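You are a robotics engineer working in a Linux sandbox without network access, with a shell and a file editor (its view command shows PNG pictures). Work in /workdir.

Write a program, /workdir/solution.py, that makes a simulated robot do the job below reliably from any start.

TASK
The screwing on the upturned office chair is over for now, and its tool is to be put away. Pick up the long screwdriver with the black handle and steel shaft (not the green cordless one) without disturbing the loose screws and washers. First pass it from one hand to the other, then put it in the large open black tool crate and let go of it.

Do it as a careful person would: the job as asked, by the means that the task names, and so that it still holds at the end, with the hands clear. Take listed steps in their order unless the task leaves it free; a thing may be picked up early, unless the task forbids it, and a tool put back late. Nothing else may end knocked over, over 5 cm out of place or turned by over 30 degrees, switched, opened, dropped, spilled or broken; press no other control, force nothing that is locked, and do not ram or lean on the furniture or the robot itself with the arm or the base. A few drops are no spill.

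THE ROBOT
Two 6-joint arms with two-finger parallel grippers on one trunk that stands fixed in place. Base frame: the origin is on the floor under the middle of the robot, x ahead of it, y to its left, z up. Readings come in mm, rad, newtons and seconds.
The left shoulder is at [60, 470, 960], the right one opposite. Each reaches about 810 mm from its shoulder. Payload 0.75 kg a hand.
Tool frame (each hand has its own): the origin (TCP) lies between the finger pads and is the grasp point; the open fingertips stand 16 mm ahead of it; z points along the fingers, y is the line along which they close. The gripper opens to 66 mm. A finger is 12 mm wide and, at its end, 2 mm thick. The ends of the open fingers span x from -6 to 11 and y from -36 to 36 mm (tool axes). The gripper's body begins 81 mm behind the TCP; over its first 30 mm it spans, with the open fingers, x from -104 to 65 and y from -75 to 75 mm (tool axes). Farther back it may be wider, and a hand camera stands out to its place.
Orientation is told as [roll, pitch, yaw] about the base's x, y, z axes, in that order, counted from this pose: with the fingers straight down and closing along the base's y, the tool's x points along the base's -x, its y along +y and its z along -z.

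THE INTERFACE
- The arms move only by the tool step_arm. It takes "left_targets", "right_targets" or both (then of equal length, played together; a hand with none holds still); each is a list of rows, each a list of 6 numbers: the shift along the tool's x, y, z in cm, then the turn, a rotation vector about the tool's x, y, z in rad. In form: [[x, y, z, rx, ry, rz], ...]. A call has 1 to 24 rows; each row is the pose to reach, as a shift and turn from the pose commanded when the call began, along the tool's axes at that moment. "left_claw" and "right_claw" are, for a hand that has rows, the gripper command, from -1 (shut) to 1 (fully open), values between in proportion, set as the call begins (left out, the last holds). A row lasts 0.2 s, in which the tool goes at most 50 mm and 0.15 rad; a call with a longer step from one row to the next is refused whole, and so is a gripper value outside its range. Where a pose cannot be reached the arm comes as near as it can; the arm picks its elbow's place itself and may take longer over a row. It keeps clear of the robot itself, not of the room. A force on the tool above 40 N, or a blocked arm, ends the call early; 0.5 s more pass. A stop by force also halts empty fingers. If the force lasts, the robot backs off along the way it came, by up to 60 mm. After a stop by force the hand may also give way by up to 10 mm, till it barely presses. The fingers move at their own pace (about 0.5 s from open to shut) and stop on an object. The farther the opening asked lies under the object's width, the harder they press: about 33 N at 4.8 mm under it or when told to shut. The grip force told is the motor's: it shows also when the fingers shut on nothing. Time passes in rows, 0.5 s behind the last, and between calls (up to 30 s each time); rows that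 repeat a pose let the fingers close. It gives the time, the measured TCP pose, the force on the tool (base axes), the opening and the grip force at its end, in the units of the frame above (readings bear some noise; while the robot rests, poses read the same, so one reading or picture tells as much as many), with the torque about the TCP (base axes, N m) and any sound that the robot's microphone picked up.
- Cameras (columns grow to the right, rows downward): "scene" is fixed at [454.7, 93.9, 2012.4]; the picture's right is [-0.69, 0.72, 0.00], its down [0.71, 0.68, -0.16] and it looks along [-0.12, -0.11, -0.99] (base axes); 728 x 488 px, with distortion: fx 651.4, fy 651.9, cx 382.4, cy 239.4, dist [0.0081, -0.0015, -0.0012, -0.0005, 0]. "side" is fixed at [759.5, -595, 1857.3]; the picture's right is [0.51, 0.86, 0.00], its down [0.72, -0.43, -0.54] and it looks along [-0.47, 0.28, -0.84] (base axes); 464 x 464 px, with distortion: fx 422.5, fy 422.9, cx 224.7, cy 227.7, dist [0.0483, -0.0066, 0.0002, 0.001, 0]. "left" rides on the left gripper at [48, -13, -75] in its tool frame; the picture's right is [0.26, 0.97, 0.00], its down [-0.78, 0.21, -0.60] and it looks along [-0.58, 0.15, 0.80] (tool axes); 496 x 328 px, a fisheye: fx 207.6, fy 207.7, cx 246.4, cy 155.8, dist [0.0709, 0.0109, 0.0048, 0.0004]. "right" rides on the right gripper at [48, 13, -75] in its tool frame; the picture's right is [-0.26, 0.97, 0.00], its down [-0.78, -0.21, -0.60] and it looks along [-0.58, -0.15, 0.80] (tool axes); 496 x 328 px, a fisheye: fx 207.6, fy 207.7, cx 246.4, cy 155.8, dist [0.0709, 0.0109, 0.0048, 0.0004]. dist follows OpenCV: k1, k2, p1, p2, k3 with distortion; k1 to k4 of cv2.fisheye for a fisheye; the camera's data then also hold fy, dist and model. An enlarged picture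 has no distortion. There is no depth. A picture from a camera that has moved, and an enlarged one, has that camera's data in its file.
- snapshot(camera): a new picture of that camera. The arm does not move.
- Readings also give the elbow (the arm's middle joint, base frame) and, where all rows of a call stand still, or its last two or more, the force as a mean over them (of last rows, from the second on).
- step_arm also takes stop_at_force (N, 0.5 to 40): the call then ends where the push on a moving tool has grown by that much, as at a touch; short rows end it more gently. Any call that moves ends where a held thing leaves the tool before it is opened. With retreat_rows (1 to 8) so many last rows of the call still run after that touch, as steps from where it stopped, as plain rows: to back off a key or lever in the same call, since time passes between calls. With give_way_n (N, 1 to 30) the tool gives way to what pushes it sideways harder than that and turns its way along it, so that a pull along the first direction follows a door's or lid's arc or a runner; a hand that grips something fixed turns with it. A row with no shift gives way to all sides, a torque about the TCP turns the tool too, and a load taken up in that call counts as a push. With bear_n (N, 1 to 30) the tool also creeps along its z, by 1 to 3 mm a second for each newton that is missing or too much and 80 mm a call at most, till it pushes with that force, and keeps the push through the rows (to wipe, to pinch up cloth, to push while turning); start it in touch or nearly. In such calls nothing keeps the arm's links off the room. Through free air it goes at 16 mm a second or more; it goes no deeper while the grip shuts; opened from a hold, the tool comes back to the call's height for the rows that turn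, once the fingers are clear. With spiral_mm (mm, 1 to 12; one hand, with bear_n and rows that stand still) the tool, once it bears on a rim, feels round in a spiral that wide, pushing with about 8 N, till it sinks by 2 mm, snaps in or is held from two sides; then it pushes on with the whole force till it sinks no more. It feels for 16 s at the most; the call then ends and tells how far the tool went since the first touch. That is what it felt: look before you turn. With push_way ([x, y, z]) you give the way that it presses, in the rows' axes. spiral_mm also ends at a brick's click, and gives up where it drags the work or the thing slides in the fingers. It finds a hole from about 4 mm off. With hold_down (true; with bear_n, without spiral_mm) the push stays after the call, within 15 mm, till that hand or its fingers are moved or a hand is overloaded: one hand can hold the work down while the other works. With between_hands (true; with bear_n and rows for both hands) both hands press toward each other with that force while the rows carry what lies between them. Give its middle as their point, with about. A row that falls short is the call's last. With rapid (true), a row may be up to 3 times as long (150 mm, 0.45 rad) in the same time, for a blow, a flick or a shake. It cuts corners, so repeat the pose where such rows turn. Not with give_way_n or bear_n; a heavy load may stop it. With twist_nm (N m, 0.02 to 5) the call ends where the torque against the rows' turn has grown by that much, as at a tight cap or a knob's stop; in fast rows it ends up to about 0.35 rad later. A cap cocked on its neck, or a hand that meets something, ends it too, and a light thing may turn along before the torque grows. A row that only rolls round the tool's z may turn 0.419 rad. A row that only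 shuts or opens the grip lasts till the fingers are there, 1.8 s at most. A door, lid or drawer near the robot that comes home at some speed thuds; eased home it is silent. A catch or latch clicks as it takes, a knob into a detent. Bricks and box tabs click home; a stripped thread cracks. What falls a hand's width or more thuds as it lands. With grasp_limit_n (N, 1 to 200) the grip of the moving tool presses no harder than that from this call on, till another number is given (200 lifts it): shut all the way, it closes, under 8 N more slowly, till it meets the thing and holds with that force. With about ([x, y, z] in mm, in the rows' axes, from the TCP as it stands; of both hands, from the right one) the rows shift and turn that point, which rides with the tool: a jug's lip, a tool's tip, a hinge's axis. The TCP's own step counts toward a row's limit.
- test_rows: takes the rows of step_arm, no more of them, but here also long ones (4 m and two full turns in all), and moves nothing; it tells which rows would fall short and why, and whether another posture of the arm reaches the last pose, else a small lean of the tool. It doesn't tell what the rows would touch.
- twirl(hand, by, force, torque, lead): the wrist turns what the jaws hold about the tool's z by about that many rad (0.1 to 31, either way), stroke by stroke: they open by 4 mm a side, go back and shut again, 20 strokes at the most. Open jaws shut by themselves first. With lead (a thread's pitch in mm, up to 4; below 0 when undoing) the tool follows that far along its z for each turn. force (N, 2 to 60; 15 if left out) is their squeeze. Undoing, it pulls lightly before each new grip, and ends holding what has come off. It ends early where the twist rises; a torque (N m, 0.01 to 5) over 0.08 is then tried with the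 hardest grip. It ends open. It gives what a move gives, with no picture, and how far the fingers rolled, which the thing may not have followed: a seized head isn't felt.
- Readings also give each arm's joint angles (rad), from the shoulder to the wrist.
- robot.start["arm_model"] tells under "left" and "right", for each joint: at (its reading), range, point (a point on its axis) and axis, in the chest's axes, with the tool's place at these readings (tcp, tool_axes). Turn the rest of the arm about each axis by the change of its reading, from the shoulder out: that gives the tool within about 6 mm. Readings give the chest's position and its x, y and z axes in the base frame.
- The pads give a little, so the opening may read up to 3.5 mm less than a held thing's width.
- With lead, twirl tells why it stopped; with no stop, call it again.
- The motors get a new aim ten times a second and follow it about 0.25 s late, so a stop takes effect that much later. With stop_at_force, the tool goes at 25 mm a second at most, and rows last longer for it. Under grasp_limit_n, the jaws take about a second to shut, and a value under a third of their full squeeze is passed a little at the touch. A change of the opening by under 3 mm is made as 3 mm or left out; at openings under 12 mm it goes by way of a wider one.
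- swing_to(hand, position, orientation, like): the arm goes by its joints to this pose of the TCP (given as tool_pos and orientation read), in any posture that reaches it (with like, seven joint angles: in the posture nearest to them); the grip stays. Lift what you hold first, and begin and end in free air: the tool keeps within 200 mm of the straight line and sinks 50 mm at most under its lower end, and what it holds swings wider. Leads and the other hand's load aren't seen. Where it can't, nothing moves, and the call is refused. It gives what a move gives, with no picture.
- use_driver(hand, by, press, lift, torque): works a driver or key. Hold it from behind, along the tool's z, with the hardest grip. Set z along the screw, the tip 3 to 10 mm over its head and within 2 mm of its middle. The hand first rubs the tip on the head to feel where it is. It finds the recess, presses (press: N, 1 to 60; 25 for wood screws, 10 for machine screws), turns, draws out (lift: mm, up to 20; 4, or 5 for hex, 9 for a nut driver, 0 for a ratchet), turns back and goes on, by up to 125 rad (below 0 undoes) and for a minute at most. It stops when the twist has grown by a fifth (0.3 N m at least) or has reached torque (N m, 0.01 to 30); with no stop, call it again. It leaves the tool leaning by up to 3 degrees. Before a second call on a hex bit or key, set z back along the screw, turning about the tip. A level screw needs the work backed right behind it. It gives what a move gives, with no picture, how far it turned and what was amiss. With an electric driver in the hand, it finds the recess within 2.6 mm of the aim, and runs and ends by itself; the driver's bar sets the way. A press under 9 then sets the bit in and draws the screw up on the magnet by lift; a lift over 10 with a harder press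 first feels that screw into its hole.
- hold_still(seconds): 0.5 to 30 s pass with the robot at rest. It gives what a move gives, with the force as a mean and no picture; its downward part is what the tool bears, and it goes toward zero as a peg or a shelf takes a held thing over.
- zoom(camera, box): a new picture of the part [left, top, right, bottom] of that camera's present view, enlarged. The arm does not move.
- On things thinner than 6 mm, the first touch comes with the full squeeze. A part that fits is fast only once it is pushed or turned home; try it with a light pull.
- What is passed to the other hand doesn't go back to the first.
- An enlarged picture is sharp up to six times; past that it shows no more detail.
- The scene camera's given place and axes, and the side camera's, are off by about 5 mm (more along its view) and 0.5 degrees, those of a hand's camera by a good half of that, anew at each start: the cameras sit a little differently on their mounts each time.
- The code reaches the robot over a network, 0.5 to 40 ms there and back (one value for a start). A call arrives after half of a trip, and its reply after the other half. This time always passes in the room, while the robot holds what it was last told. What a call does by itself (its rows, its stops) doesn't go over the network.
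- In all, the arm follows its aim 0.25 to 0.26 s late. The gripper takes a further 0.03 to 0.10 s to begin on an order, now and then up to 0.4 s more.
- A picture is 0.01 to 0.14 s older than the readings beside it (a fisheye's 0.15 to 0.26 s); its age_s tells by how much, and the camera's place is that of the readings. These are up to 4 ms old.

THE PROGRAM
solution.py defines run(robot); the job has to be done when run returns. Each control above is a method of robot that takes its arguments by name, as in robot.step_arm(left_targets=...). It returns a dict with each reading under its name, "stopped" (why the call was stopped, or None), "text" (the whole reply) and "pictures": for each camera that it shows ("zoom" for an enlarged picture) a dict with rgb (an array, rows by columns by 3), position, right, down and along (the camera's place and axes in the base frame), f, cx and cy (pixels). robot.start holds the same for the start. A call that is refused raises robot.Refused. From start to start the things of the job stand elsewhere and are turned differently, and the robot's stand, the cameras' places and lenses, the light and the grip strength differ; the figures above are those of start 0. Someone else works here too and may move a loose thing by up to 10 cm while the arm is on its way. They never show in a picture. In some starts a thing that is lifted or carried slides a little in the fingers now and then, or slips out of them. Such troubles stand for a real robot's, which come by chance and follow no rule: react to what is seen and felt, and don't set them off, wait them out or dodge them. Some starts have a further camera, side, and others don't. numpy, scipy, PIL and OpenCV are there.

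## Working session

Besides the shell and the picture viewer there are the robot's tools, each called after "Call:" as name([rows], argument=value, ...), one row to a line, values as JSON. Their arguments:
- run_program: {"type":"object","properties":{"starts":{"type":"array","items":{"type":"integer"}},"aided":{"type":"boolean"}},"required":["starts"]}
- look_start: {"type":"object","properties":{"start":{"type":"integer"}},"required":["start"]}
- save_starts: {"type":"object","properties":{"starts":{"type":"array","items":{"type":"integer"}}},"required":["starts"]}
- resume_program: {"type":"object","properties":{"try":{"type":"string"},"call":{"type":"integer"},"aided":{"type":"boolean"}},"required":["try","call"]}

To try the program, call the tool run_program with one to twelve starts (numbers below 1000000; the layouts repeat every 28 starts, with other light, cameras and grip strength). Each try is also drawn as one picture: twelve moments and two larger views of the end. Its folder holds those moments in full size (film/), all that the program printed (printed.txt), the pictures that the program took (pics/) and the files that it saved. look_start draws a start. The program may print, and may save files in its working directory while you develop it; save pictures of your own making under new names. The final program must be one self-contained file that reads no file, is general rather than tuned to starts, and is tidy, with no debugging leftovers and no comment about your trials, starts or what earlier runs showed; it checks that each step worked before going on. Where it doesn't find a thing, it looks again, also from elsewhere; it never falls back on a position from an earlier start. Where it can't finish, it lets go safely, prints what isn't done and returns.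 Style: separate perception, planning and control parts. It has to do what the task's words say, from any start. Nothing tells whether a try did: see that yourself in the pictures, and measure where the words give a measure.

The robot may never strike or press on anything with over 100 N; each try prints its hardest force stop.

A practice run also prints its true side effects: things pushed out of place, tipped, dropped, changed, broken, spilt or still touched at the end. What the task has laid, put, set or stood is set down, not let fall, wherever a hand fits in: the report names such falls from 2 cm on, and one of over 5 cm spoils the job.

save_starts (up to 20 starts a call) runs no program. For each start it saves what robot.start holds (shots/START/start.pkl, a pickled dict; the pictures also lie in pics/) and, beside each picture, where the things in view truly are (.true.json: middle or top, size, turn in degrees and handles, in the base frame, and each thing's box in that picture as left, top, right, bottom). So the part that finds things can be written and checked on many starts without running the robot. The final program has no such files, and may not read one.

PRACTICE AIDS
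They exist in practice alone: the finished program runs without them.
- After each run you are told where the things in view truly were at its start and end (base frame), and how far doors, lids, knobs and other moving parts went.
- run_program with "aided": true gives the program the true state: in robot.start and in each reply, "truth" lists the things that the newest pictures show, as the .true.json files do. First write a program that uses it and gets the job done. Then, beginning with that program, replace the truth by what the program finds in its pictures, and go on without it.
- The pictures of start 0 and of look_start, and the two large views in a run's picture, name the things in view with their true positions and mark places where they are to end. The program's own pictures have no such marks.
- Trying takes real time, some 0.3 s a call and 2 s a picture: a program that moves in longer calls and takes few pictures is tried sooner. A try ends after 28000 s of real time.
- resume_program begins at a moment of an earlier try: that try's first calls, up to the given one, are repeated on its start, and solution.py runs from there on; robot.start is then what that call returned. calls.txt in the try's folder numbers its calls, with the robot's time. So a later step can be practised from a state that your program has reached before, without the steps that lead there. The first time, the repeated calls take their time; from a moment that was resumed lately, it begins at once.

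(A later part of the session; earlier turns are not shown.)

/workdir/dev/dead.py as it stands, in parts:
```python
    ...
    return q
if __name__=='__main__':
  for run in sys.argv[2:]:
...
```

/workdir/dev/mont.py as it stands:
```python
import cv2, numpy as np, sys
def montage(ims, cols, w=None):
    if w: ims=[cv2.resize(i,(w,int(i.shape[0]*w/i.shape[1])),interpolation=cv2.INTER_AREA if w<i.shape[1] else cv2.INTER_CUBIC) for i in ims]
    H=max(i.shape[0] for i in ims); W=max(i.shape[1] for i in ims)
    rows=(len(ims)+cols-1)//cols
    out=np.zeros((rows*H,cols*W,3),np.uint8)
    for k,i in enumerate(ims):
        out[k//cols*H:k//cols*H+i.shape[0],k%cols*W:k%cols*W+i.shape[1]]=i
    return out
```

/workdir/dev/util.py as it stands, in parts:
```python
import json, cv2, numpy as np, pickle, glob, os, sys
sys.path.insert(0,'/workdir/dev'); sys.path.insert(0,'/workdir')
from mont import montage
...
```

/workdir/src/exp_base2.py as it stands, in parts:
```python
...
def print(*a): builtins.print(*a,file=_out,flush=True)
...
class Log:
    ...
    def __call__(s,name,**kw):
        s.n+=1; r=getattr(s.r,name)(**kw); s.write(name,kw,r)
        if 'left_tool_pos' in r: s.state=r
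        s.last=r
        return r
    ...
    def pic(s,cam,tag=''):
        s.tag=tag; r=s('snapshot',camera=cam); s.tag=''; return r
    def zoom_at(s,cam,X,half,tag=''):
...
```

Call:
run_program(starts=[9,2,7,1,3,4,5,6], aided=true)

```text
start 9: the program ran to its end; ended at 62 s after 53 calls; force stops 0; side effects: none; picture: runs/006_start9/film.png
truly, at the start (base frame, mm): black screwdriver middle [693.0, -270.0, 838.0], turned -147.0 degrees; open tool crate middle [372.0, 256.0, 800.0], turned 96.0 degrees; castor middle [647.0, 46.0, 1269.0], turned -90.0 degrees; wheels of the front left castor middle [647.0, 44.0, 1282.0], turned to -0.0 degrees (shut 0.0, open 360.0)
truly, at the end (base frame, mm): black screwdriver middle [364.0, 228.0, 769.0], turned -19.0 degrees; open tool crate middle [372.0, 256.0, 800.0], turned 95.0 degrees; long cross-head screw middle [706.0, -108.0, 829.0], turned -37.0 degrees; right bench drawer middle [435.0, -21.0, 623.0], slid to 0.0 (shut 0.0, open 330.0); cross-head screw middle [704.0, -131.0, 829.0], turned -62.0 degrees; cross-head screw middle [715.0, -137.0, 829.0], turned -77.0 degrees; washer middle [719.0, -149.0, 826.0], turned -90.0 degrees; castor middle [647.0, 46.0, 1268.0], turned -90.0 degrees; wheels of the front left castor middle [647.0, 44.0, 1282.0], turned to -0.0 degrees (shut 0.0, open 360.0); scrap of clear wrapping film middle [616.0, -325.0, 830.0], its own corners [[596.0, -288.0, 825.0], [586.0, -356.0, 825.0], [635.0, -359.0, 825.0], [644.0, -300.0, 825.0]], 87% lying open; tilt tension knob middle [790.0, -146.0, 911.0], turned to 360.0 degrees (shut 0.0, open 1080.0); cross-head screw middle [804.0, -58.0, 829.0], turned 18.0 degrees; cross-head screw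 middle [809.0, -37.0, 829.0], turned 62.0 degrees; cross-head screw middle [823.0, -60.0, 829.0], turned -11.0 degrees; castor middle [596.0, -315.0, 1268.0], turned -90.0 degrees
truly, parts that move: wheels of the front left castor turns from 0 (shut) to 360 (open) degrees: -0 at the start, -0 to -0 on the way, -0 at the end; wheels of the front right castor turns from 0 (shut) to 360 (open) degrees: -0 at the start, -0 to -0 on the way, -0 at the end; front right castor socket turns from 0 (shut) to 360 (open) degrees: 0 at the start, 0 to 0 on the way, 0 at the end; front right plate thread slides from 0 (shut) to 0 (open) mm: -0 at the start, -0 to -0 on the way, -0 at the end; tilt tension knob turns from 0 (shut) to 1080 (open) degrees: 360 at the start, 360 to 360 on the way, 360 at the end; tilt housing turns from 0 (shut) to 14 (open) degrees: -0 at the start, -0 to -0 on the way, -0 at the end; front left plate thread slides from 0 (shut) to 0 (open) mm: -0 at the start, -0 to -0 on the way, -0 at the end; left front armrest thread slides from 0 (shut) to 0 (open) mm: -0 at the start, -0 to -0 on the way, -0 at the end
LOST left 49
(array([332.61995141, 121.656502  , 774.2300081 ]), array([ 0.28270314,  0.95804953, -0.04711719]))

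start 2: the program ran to its end; ended at 96 s after 71 calls; force stops 0; side effects: none; picture: runs/006_start2/film.png
truly, at the start (base frame, mm): black screwdriver middle [643.0, -370.0, 838.0], turned -147.0 degrees; open tool crate middle [313.0, 102.0, 800.0], turned 87.0 degrees; castor middle [597.0, -54.0, 1269.0], turned -90.0 degrees; wheels of the front left castor middle [597.0, -56.0, 1282.0], turned to -0.0 degrees (shut 0.0, open 360.0); cross-head screw middle [708.0, -60.0, 815.0], turned -90.0 degrees; long cross-head screw middle [656.0, -208.0, 829.0], turned -37.0 degrees; right bench drawer middle [385.0, -121.0, 623.0], slid to 0.0 (shut 0.0, open 330.0); cross-head screw middle [654.0, -231.0, 829.0], turned -62.0 degrees
truly, at the end (base frame, mm): black screwdriver middle [307.0, 110.0, 767.0], turned 0.0 degrees; open tool crate middle [313.0, 102.0, 800.0], turned 87.0 degrees; scrap of clear wrapping film middle [566.0, -425.0, 830.0], its own corners [[546.0, -388.0, 825.0], [536.0, -456.0, 825.0], [585.0, -459.0, 825.0], [594.0, -400.0, 825.0]], 87% lying open; castor middle [546.0, -415.0, 1268.0], turned -90.0 degrees; wheels of the front right castor middle [546.0, -417.0, 1282.0], turned to -0.0 degrees (shut 0.0, open 360.0); cross-head screw middle [513.0, 442.0, 758.0], turned -114.0 degrees; cross-head screw middle [513.0, 400.0, 758.0], turned -82.0 degrees; cross-head screw middle [518.0, 424.0, 758.0], turned -126.0 degrees; cross-head screw middle [523.0, 375.0, 758.0], turned 174.0 degrees; red screw tray middle [530.0, 410.0, 762.0], turned -90.0 degrees; washer middle [518.0, 530.0, 755.0], turned -90.0 degrees; cross-head screw middle [542.0, 419.0, 758.0], turned 140.0 degrees; washer middle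 [513.0, 556.0, 755.0], turned -90.0 degrees; washer middle [508.0, 577.0, 755.0], turned -90.0 degrees; cross-head screw middle [615.0, -465.0, 815.0], turned -90.0 degrees; cross-head screw middle [551.0, 377.0, 758.0], turned -54.0 degrees
truly, parts that move: wheels of the front left castor turns from 0 (shut) to 360 (open) degrees: -0 at the start, -0 to -0 on the way, 0 at the end; right bench drawer slides from 0 (shut) to 330 (open) mm: 0 at the start, 0 to 0 on the way, 0 at the end; wheels of the front right castor turns from 0 (shut) to 360 (open) degrees: -0 at the start, -0 to -0 on the way, -0 at the end; front right castor socket turns from 0 (shut) to 360 (open) degrees: 0 at the start, 0 to 0 on the way, 0 at the end; tilt tension knob turns from 0 (shut) to 1080 (open) degrees: 360 at the start, 360 to 360 on the way, 360 at the end; tilt housing turns from 0 (shut) to 14 (open) degrees: -0 at the start, -0 to -0 on the way, -0 at the end; front left plate thread slides from 0 (shut) to 0 (open) mm: -0 at the start, -0 to -0 on the way, -0 at the end; front right plate thread slides from 0 (shut) to 0 (open) mm: -0 at the start, -0 to -0 on the way, -0 at the end

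start 7: the program ran to its end; ended at 96 s after 71 calls; force stops 0; side effects: none; picture: runs/006_start7/film.png
truly, at the start (base frame, mm): black screwdriver middle [693.0, -320.0, 838.0], turned -147.0 degrees; open tool crate middle [388.0, 89.0, 800.0], turned -77.0 degrees; castor middle [647.0, -4.0, 1269.0], turned -90.0 degrees; wheels of the front left castor middle [647.0, -6.0, 1282.0], turned to -0.0 degrees (shut 0.0, open 360.0)
truly, at the end (base frame, mm): black screwdriver middle [387.0, 97.0, 767.0], turned 15.0 degrees; open tool crate middle [388.0, 89.0, 800.0], turned -77.0 degrees; scrap of clear wrapping film middle [616.0, -375.0, 830.0], its own corners [[596.0, -338.0, 825.0], [586.0, -406.0, 825.0], [635.0, -409.0, 825.0], [644.0, -350.0, 825.0]], 87% lying open; castor middle [596.0, -365.0, 1268.0], turned -90.0 degrees; wheels of the front right castor middle [596.0, -367.0, 1282.0], turned to -0.0 degrees (shut 0.0, open 360.0); cross-head screw middle [563.0, 450.0, 758.0], turned -82.0 degrees; cross-head screw middle [563.0, 492.0, 758.0], turned -114.0 degrees; cross-head screw middle [568.0, 474.0, 758.0], turned -126.0 degrees; cross-head screw middle [573.0, 425.0, 758.0], turned 174.0 degrees; red screw tray middle [580.0, 460.0, 762.0], turned -90.0 degrees; cross-head screw middle [592.0, 469.0, 758.0], turned 140.0 degrees; cross-head screw middle [601.0, 427.0, 758.0], turned -54.0 degrees; cross-head screw middle [665.0, -415.0, 815.0], turned -90.0 degrees
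truly, parts that move: wheels of the front left castor turns from 0 (shut) to 360 (open) degrees: -0 at the start, -0 to -0 on the way, -0 at the end; wheels of the front right castor turns from 0 (shut) to 360 (open) degrees: -0 at the start, -0 to -0 on the way, -0 at the end; front right castor socket turns from 0 (shut) to 360 (open) degrees: 0 at the start, 0 to 0 on the way, 0 at the end; tilt tension knob turns from 0 (shut) to 1080 (open) degrees: 360 at the start, 360 to 360 on the way, 360 at the end; tilt housing turns from 0 (shut) to 14 (open) degrees: -0 at the start, -0 to -0 on the way, -0 at the end; front left plate thread slides from 0 (shut) to 0 (open) mm: -0 at the start, -0 to -0 on the way, -0 at the end; left front armrest thread slides from 0 (shut) to 0 (open) mm: -0 at the start, -0 to -0 on the way, -0 at the end; right bench drawer slides from 0 (shut) to 330 (open) mm: 0 at the start, 0 to 0 on the way, 0 at the end

start 1: the program ran to its end; ended at 97 s after 71 calls; force stops 0; side effects: none; picture: runs/006_start1/film.png
truly, at the start (base frame, mm): black screwdriver middle [643.0, -370.0, 838.0], turned -147.0 degrees; open tool crate middle [332.0, 86.0, 800.0], turned -87.0 degrees; castor middle [597.0, -54.0, 1269.0], turned -90.0 degrees; wheels of the front left castor middle [597.0, -56.0, 1282.0], turned to -0.0 degrees (shut 0.0, open 360.0)
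truly, at the end (base frame, mm): black screwdriver middle [327.0, 86.0, 767.0], turned 11.0 degrees; open tool crate middle [332.0, 86.0, 800.0], turned -87.0 degrees; scrap of clear wrapping film middle [566.0, -425.0, 830.0], its own corners [[546.0, -388.0, 825.0], [536.0, -456.0, 825.0], [585.0, -459.0, 825.0], [594.0, -400.0, 825.0]], 87% lying open; castor middle [546.0, -415.0, 1268.0], turned -90.0 degrees; wheels of the front right castor middle [546.0, -417.0, 1282.0], turned to -0.0 degrees (shut 0.0, open 360.0); cross-head screw middle [513.0, 442.0, 758.0], turned -114.0 degrees; cross-head screw middle [513.0, 400.0, 758.0], turned -82.0 degrees; cross-head screw middle [518.0, 424.0, 758.0], turned -126.0 degrees; cross-head screw middle [523.0, 375.0, 758.0], turned 174.0 degrees; red screw tray middle [530.0, 410.0, 762.0], turned -90.0 degrees; washer middle [518.0, 530.0, 755.0], turned -90.0 degrees; cross-head screw middle [542.0, 419.0, 758.0], turned 140.0 degrees; washer middle [513.0, 556.0, 755.0], turned -90.0 degrees; washer middle [508.0, 577.0, 755.0], turned -90.0 degrees; cross-head screw middle [551.0, 377.0, 758.0], turned -54.0 degrees; washer middle [542.0, 528.0, 755.0], turned -90.0 degrees
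truly, parts that move: wheels of the front left castor turns from 0 (shut) to 360 (open) degrees: -0 at the start, -0 to -0 on the way, -0 at the end; wheels of the front right castor turns from 0 (shut) to 360 (open) degrees: -0 at the start, -0 to -0 on the way, -0 at the end; tilt tension knob turns from 0 (shut) to 1080 (open) degrees: 360 at the start, 360 to 360 on the way, 360 at the end; tilt housing turns from 0 (shut) to 14 (open) degrees: -0 at the start, -0 to -0 on the way, -0 at the end; front left plate thread slides from 0 (shut) to 0 (open) mm: -0 at the start, -0 to -0 on the way, -0 at the end; left front armrest thread slides from 0 (shut) to 0 (open) mm: -0 at the start, -0 to -0 on the way, -0 at the end; right bench drawer slides from 0 (shut) to 330 (open) mm: 0 at the start, 0 to 0 on the way, 0 at the end; driver bit turns from 0 (shut) to 360 (open) degrees: 0 at the start, 0 to 0 on the way, 0 at the end

start 3: the program ran to its end; ended at 92 s after 70 calls; force stops 0; side effects: none; picture: runs/006_start3/film.png
truly, at the start (base frame, mm): black screwdriver middle [593.0, -320.0, 838.0], turned -147.0 degrees; open tool crate middle [303.0, 84.0, 800.0], turned 90.0 degrees; front right castor socket middle [496.0, -349.0, 1230.0], turned to 0.0 degrees (shut 0.0, open 360.0); castor middle [496.0, -365.0, 1269.0], turned -90.0 degrees; wheels of the front right castor middle [496.0, -367.0, 1282.0], turned to -0.0 degrees (shut 0.0, open 360.0); castor middle [547.0, -4.0, 1269.0], turned -90.0 degrees; wheels of the front left castor middle [547.0, -6.0, 1282.0], turned to -0.0 degrees (shut 0.0, open 360.0); scrap of clear wrapping film middle [516.0, -375.0, 830.0], its own corners [[496.0, -338.0, 825.0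], [486.0, -407.0, 825.0], [535.0, -409.0, 825.0], [544.0, -351.0, 825.0]], 87% lying open; left front armrest thread middle [525.0, 0.0, 790.0], slid to -0.0 (shut 0.0, open 0.0); cross-head screw middle [565.0, -415.0, 815.0], turned -90.0 degrees; cross-head screw middle [604.0, -181.0, 829.0], turned -62.0 degrees; cross-head screw middle [615.0, -187.0, 829.0], turned -78.0 degrees; long cross-head screw middle [606.0, -158.0, 829.0], turned -37.0 degrees; washer middle [619.0, -199.0, 826.0], turned -90.0 degrees; tilt tension knob middle [690.0, -197.0, 911.0], turned to 360.0 degrees (shut 0.0, open 1080.0)
truly, at the end (base frame, mm): black screwdriver middle [306.0, 93.0, 767.0], turned 1.0 degrees; open tool crate middle [303.0, 84.0, 800.0], turned 90.0 degrees; front right castor socket middle [496.0, -349.0, 1230.0], turned to 0.0 degrees (shut 0.0, open 360.0); scrap of clear wrapping film middle [516.0, -375.0, 830.0], its own corners [[496.0, -338.0, 825.0], [486.0, -407.0, 825.0], [535.0, -409.0, 825.0], [544.0, -351.0, 825.0]], 87% lying open; castor middle [496.0, -365.0, 1268.0], turned -90.0 degrees; wheels of the front right castor middle [496.0, -367.0, 1282.0], turned to -0.0 degrees (shut 0.0, open 360.0); cross-head screw middle [463.0, 450.0, 758.0], turned -82.0 degrees; cross-head screw middle [474.0, 424.0, 758.0], turned 174.0 degrees; cross-head screw middle [565.0, -415.0, 815.0], turned -90.0 degrees; red screw tray middle [480.0, 460.0, 762.0], turned -90.0 degrees; cross-head screw middle [492.0, 468.0, 758.0], turned 140.0 degrees; cross-head screw middle [501.0, 427.0, 758.0], turned -54.0 degrees; blue washer tray middle [480.0, 620.0, 762.0], turned -90.0 degrees; driver bit middle [590.0, 462.0, 770.0], turned to 0.0 degrees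 (shut 0.0, open 360.0); screw-out key middle [590.0, 558.0, 791.0], slid to -0.0 (shut 0.0, open 3.0); cross-head screw middle [604.0, -181.0, 829.0], turned -62.0 degrees
truly, parts that move: front right castor socket turns from 0 (shut) to 360 (open) degrees: 0 at the start, 0 to 0 on the way, 0 at the end; wheels of the front right castor turns from 0 (shut) to 360 (open) degrees: -0 at the start, -0 to -0 on the way, -0 at the end; wheels of the front left castor turns from 0 (shut) to 360 (open) degrees: -0 at the start, -0 to -0 on the way, -0 at the end; left front armrest thread slides from 0 (shut) to 0 (open) mm: -0 at the start, -0 to -0 on the way, -0 at the end; tilt tension knob turns from 0 (shut) to 1080 (open) degrees: 360 at the start, 360 to 360 on the way, 360 at the end; screw-in key slides from 0 (shut) to 3 (open) mm: -0 at the start, -0 to -0 on the way, -0 at the end; driver bit turns from 0 (shut) to 360 (open) degrees: 0 at the start, 0 to 0 on the way, 0 at the end; tilt housing turns from 0 (shut) to 14 (open) degrees: -0 at the start, -0 to -0 on the way, -0 at the end

start 4: the program ran to its end; ended at 96 s after 72 calls; force stops 1, the hardest at 40 N; side effects: none; picture: runs/006_start4/film.png
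truly, at the start (base frame, mm): black screwdriver middle [643.0, -270.0, 838.0], turned -147.0 degrees; open tool crate middle [342.0, 224.0, 800.0], turned 92.0 degrees; castor middle [597.0, 46.0, 1269.0], turned -90.0 degrees; wheels of the front left castor middle [597.0, 44.0, 1282.0], turned to -0.0 degrees (shut 0.0, open 360.0)
truly, at the end (base frame, mm): black screwdriver middle [342.0, 203.0, 767.0], turned 2.0 degrees; open tool crate middle [340.0, 224.0, 800.0], turned 92.0 degrees; scrap of clear wrapping film middle [566.0, -325.0, 830.0], its own corners [[546.0, -288.0, 825.0], [536.0, -356.0, 825.0], [585.0, -359.0, 825.0], [594.0, -300.0, 825.0]], 87% lying open; castor middle [546.0, -315.0, 1268.0], turned -90.0 degrees; wheels of the front right castor middle [546.0, -317.0, 1282.0], turned to -0.0 degrees (shut 0.0, open 360.0); cross-head screw middle [513.0, 500.0, 758.0], turned -82.0 degrees; cross-head screw middle [523.0, 475.0, 758.0], turned 174.0 degrees; cross-head screw middle [518.0, 524.0, 758.0], turned -126.0 degrees; cross-head screw middle [513.0, 542.0, 758.0], turned -114.0 degrees; red screw tray middle [530.0, 510.0, 762.0], turned -90.0 degrees; cross-head screw middle [542.0, 519.0, 758.0], turned 140.0 degrees; cross-head screw middle [551.0, 477.0, 758.0], turned -54.0 degrees; washer middle [518.0, 630.0, 755.0], turned -90.0 degrees; washer middle [513.0, 656.0, 755.0], turned -90.0 degrees; washer middle [542.0, 628.0, 755.0], turned -90.0 degrees; washer middle [508.0, 677.0, 755.0], turned -90.0 degrees
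truly, parts that move: wheels of the front left castor turns from 0 (shut) to 360 (open) degrees: -0 at the start, -0 to -0 on the way, -0 at the end; wheels of the front right castor turns from 0 (shut) to 360 (open) degrees: -0 at the start, -0 to -0 on the way, -0 at the end; front right castor socket turns from 0 (shut) to 360 (open) degrees: 0 at the start, 0 to 0 on the way, 0 at the end; tilt tension knob turns from 0 (shut) to 1080 (open) degrees: 360 at the start, 360 to 360 on the way, 360 at the end; front left plate thread slides from 0 (shut) to 0 (open) mm: -0 at the start, -0 to -0 on the way, -0 at the end; tilt housing turns from 0 (shut) to 14 (open) degrees: -0 at the start, -0 to -0 on the way, -0 at the end; right bench drawer slides from 0 (shut) to 330 (open) mm: 0 at the start, 0 to 0 on the way, 0 at the end; left front armrest thread slides from 0 (shut) to 0 (open) mm: -0 at the start, -0 to -0 on the way, -0 at the end

start 5: the program ran to its end; ended at 99 s after 72 calls; force stops 0; side effects: none; picture: runs/006_start5/film.png
truly, at the start (base frame, mm): black screwdriver middle [693.0, -320.0, 838.0], turned -147.0 degrees; open tool crate middle [352.0, 180.0, 800.0], turned -91.0 degrees; castor middle [647.0, -4.0, 1269.0], turned -90.0 degrees; wheels of the front left castor middle [647.0, -6.0, 1282.0], turned to -0.0 degrees (shut 0.0, open 360.0)
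truly, at the end (base frame, mm): black screwdriver middle [349.0, 166.0, 769.0], turned 7.0 degrees; open tool crate middle [352.0, 180.0, 800.0], turned -91.0 degrees; scrap of clear wrapping film middle [616.0, -375.0, 830.0], its own corners [[596.0, -338.0, 825.0], [586.0, -407.0, 825.0], [635.0, -409.0, 825.0], [644.0, -351.0, 825.0]], 87% lying open; castor middle [596.0, -365.0, 1268.0], turned -90.0 degrees; wheels of the front right castor middle [596.0, -367.0, 1282.0], turned to -0.0 degrees (shut 0.0, open 360.0); cross-head screw middle [563.0, 450.0, 758.0], turned -82.0 degrees; cross-head screw middle [563.0, 492.0, 758.0], turned -114.0 degrees; cross-head screw middle [568.0, 474.0, 758.0], turned -126.0 degrees; cross-head screw middle [574.0, 424.0, 758.0], turned 174.0 degrees; red screw tray middle [580.0, 460.0, 762.0], turned -90.0 degrees; cross-head screw middle [592.0, 468.0, 758.0], turned 140.0 degrees; washer middle [568.0, 579.0, 755.0], turned -90.0 degrees; cross-head screw middle [601.0, 427.0, 758.0], turned -54.0 degrees; washer middle [563.0, 606.0, 755.0], turned -90.0 degrees
truly, parts that move: wheels of the front left castor turns from 0 (shut) to 360 (open) degrees: -0 at the start, -0 to -0 on the way, -0 at the end; wheels of the front right castor turns from 0 (shut) to 360 (open) degrees: -0 at the start, -0 to -0 on the way, -0 at the end; front right plate thread slides from 0 (shut) to 0 (open) mm: -0 at the start, -0 to -0 on the way, -0 at the end; tilt tension knob turns from 0 (shut) to 1080 (open) degrees: 360 at the start, 360 to 360 on the way, 360 at the end; front left plate thread slides from 0 (shut) to 0 (open) mm: -0 at the start, -0 to -0 on the way, -0 at the end; tilt housing turns from 0 (shut) to 14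 (open) degrees: -0 at the start, -0 to -0 on the way, -0 at the end; left front armrest thread slides from 0 (shut) to 0 (open) mm: -0 at the start, -0 to -0 on the way, -0 at the end; right bench drawer slides from 0 (shut) to 330 (open) mm: 0 at the start, 0 to 0 on the way, 0 at the end

start 6: the program ran to its end; ended at 96 s after 71 calls; force stops 1, the hardest at 40 N; side effects: none; picture: runs/006_start6/film.png
truly, at the start (base frame, mm): black screwdriver middle [643.0, -270.0, 838.0], turned -147.0 degrees; open tool crate middle [325.0, 138.0, 800.0], turned -82.0 degrees; front right castor socket middle [546.0, -299.0, 1230.0], turned to 0.0 degrees (shut 0.0, open 360.0); castor middle [546.0, -315.0, 1269.0], turned -90.0 degrees; wheels of the front right castor middle [546.0, -317.0, 1282.0], turned to -0.0 degrees (shut 0.0, open 360.0); left front armrest thread middle [575.0, 50.0, 790.0], slid to -0.0 (shut 0.0, open 0.0); castor middle [597.0, 46.0, 1269.0], turned -90.0 degrees; wheels of the front left castor middle [597.0, 44.0, 1282.0], turned to -0.0 degrees (shut 0.0, open 360.0); scrap of clear wrapping film middle [566.0, -325.0, 830.0], its own corners [[546.0, -288.0, 825.0], [536.0, -357.0, 825.0], [585.0, -359.0, 825.0], [594.0, -301.0, 825.0]], 87% lying open; long cross-head screw middle [656.0, -108.0, 829.0], turned -37.0 degrees; right bench drawer middle [385.0, -21.0, 623.0], slid to 0.0 (shut 0.0, open 330.0); cross-head screw middle [708.0, 40.0, 815.0], turned -90.0 degrees; cross-head screw middle [654.0, -131.0, 829.0], turned -62.0 degrees
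truly, at the end (base frame, mm): black screwdriver middle [328.0, 141.0, 769.0], turned 15.0 degrees; open tool crate middle [325.0, 138.0, 800.0], turned -82.0 degrees; front right castor socket middle [546.0, -299.0, 1230.0], turned to 0.0 degrees (shut 0.0, open 360.0); scrap of clear wrapping film middle [566.0, -325.0, 830.0], its own corners [[546.0, -288.0, 825.0], [536.0, -356.0, 825.0], [585.0, -359.0, 825.0], [594.0, -301.0, 825.0]], 87% lying open; castor middle [546.0, -315.0, 1268.0], turned -90.0 degrees; wheels of the front right castor middle [546.0, -317.0, 1282.0], turned to -0.0 degrees (shut 0.0, open 360.0); cross-head screw middle [513.0, 500.0, 758.0], turned -82.0 degrees; cross-head screw middle [524.0, 474.0, 758.0], turned 174.0 degrees; red screw tray middle [530.0, 510.0, 762.0], turned -90.0 degrees; cross-head screw middle [615.0, -365.0, 815.0], turned -90.0 degrees
truly, parts that move: front right castor socket turns from 0 (shut) to 360 (open) degrees: 0 at the start, 0 to 0 on the way, 0 at the end; wheels of the front right castor turns from 0 (shut) to 360 (open) degrees: -0 at the start, -0 to -0 on the way, -0 at the end; left front armrest thread slides from 0 (shut) to 0 (open) mm: -0 at the start, -0 to -0 on the way, -0 at the end; wheels of the front left castor turns from 0 (shut) to 360 (open) degrees: -0 at the start, -0 to -0 on the way, -0 at the end; right bench drawer slides from 0 (shut) to 330 (open) mm: 0 at the start, 0 to 0 on the way, 0 at the end; front right plate thread slides from 0 (shut) to 0 (open) mm: -0 at the start, -0 to -0 on the way, -0 at the end; tilt tension knob turns from 0 (shut) to 1080 (open) degrees: 360 at the start, 360 to 360 on the way, 360 at the end; front left plate thread slides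 from 0 (shut) to 0 (open) mm: -0 at the start, -0 to -0 on the way, -0 at the end
```

```bash
cd /workdir; sed -n '/offer/,$p' runs/006_start9/trace.txt | cut -c1-170; python3 - <<'E'
import json,glob
for run in sorted(glob.glob('runs/006_*')):
    for d in map(json.loads,open(run+'/log.jsonl')):
        r=d['r']
        if r['stopped'] and 'as was asked' not in r['stopped']: print(run,d['n'],r['stopped'][:150],r['right_wrist_force'],r['right_tool_pos'],r['right_joint angles'][:4])
        for k in r:
            if 'sound' in k or 'hear' in k: print(run,d['n'],k,r[k])
E
for s in 9 2 7 1 3 4 5 6; do echo -n "$s "; grep -A1 -E "^2[0-9] grip right" runs/006_start$s/trace.txt | tr '\n' ' ' | cut -c1-140; echo; done
```

```text
30 offer right err [-2.5 -4.   9. ] [ 0.1 -0.7 -0.2] F [-11.1, -10.3, 2.0] w 31.2 23.5 
31  right err [-0.5  0.4  0.4] [ 0.  -0.1  0.2] F [-8.8, -11.9, 2.6] w 31.2 23.7 
   REL  right s=19.8 y=6.8 z=-2.4 dir [-1.7 -7.2] world [410. -21. 969.]
35 face left err [1.3 1.  0.4] [ 0.6 -0.1  0.3] F [-10.4, 8.2, 0.7] w 66.0 0.1 
   REL  left s=41.8 y=-2.0 z=104.9 dir [ 1.1 -0.4] world [411. -19. 969.]
37  left err [-1.   1.2 -1.9] [ 0.  -0.2 -0.4] F [-11.1, 11.2, 1.8] w 66.0 0.0 
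   REL  left s=58.7 y=-2.5 z=63.9 dir [ 1.5 -0.9] world [411. -19. 969.]
39  left err [-1.9 -0.3  0. ] [-0.3  0.   0. ] F [-12.3, 10.7, 1.4] w 66.0 0.0 
42  left err [1.5 0.6 0.5] [ 0.1 -0.2 -0.2] F [-12.9, 11.6, 2.5] w 66.0 0.1 
   REL  left s=86.7 y=0.5 z=3.8 dir [1.1 0.1] world [411. -19. 969.]
44 grip left 0.0 19.2 [1.3, -2.1, 0.0] stopped in row 3 (left hand): the held thing left the tool; the commanded pose is now the measured one
   REL  left s=91.0 y=-6.4 z=15.6 dir [-8.2 11.8] world [406. -37. 973.]
   REL  right s=18.7 y=6.9 z=2.0 dir [ -2.9 -21. ] world [406. -37. 973.]
46 grip right 65.8 0.0 [-0.8, -1.4, 1.2] 
47  right err [ 2.3  1.7 -7.7] [-0.2  0.5  0. ] F [10.6, 10.8, -6.7] w 65.8 0.1 
   REL  left s=456.5 y=405.4 z=-464.4 dir [ 22.3 -51.9] world [364. 228. 769.]
runs/006_start4 22 stopped in row 5 (right hand): the force on the tool passed its limit at 40 N (the readings are from after the stop); the commanded pose is now the me [-16.9, -7.1, -0.9] [599.2, -205.4, 846.8] [0.438, 0.913, 0.0, 0.836]
runs/006_start6 23 stopped in row 5 (right hand): the force on the tool passed its limit at 40 N (the readings are from after the stop); the commanded pose is now the me [17.9, 7.3, 5.1] [600.6, -204.7, 848.1] [0.438, 0.906, 0.0, 0.846]
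runs/006_start9 44 stopped in row 3 (left hand): the held thing left the tool; the commanded pose is now the measured one [-1.4, 0.4, -1.0] [320.1, -8.3, 960.0] [0.81, 0.326, 0.0, 1.962]
runs/006_start9 46 heard thud, thud
9 23 grip right 31.5 24.1 [-23.4, -10.2, 3.8]     REL  right s=33.5 y=0.5 z=4.8 dir [-1.8  0.4] world [ 694. -270.  838.] 

2 24 grip right 33.2 20.5 [-1.9, -1.5, 6.4]     REL  right s=32.1 y=0.1 z=-0.7 dir [0.2 1.2] world [ 644. -370.  838.] 

7 25 grip right 32.0 28.0 [6.3, 0.1, 18.8]     REL  right s=34.2 y=-2.3 z=5.7 dir [-1.9 -0.4] world [ 692. -321.  839.] 

1 24 grip right 33.6 24.5 [-0.8, -0.9, 12.7]     REL  right s=33.8 y=0.3 z=-1.1 dir [1.3 0.9] world [ 643. -370.  838.] 

3 23 grip right 33.1 19.6 [7.2, 2.6, 8.7]     REL  right s=32.5 y=-0.7 z=-0.6 dir [-1.2  0.8] world [ 594. -320.  838.] 

4 25 grip right 33.4 28.9 [21.0, 9.7, 8.8]     REL  right s=32.9 y=0.1 z=5.4 dir [-2.1  0.6] world [ 645. -270.  838.] 

5 25 grip right 31.6 33.5 [-22.5, -7.9, 16.5]     REL  right s=32.1 y=-1.1 z=7.6 dir [ 0.7 -0.1] world [ 697. -319.  840.] 

6 25 grip right 35.3 21.5 [-3.6, -2.2, -0.6]     REL  right s=32.3 y=-1.7 z=5.9 dir [0.6 1.1] world [ 644. -270.  838.] 
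```

```bash
cd /workdir; cat > dev/show.py <<'E'
import sys; sys.path.insert(0,'/workdir/dev')
from util import *
def shots(run):
    """[(log record, picture path, last reading)] in order"""
    recs=[]; last=None
    for d in map(json.loads,open(run+'/log.jsonl')):
        if 'left_tool_pos' in d['r']: last=d['r']
        if d['call'] in('snapshot','zoom'): recs.append((d,last))
    fs=sorted(f for f in glob.glob(run+'/pics/*.png') if not os.path.basename(f).startswith('000'))
    assert len(fs)==len(recs),(run,len(fs),len(recs))
    return [(d,f,l) for (d,l),f in zip(recs,fs)]
def bright(i,g=0.75): return np.clip((i/255.)**g*255,0,255).astype(np.uint8)
if __name__=='__main__':
    sel=sys.argv[1].split(','); cols=int(sys.argv[2]); w=int(sys.argv[3]); ims=[]
    for run in sys.argv[4:]:
        for d,f,l in shots(run):
            c=d['kw']['camera']+('z' if d['call']=='zoom' else '')
            if c in sel or f"{c}:{d['tag']}" in sel or str(d['n']) in sel:
                i=bright(cv2.imread(f)); cv2.putText(i,f"s{run.split('start')[1]} {d['n']} {c} {d['tag']}",(5,18),0,.6,(0,255,255),2); ims.append(i)
    cv2.imwrite('/workdir/dev/v.png',montage(ims,cols,w))
E
python3 dev/show.py left:face,left:face2,left:around,left:both 4 440 runs/006_start9 runs/006_start2 runs/006_start7
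```

```text
(no output)
```

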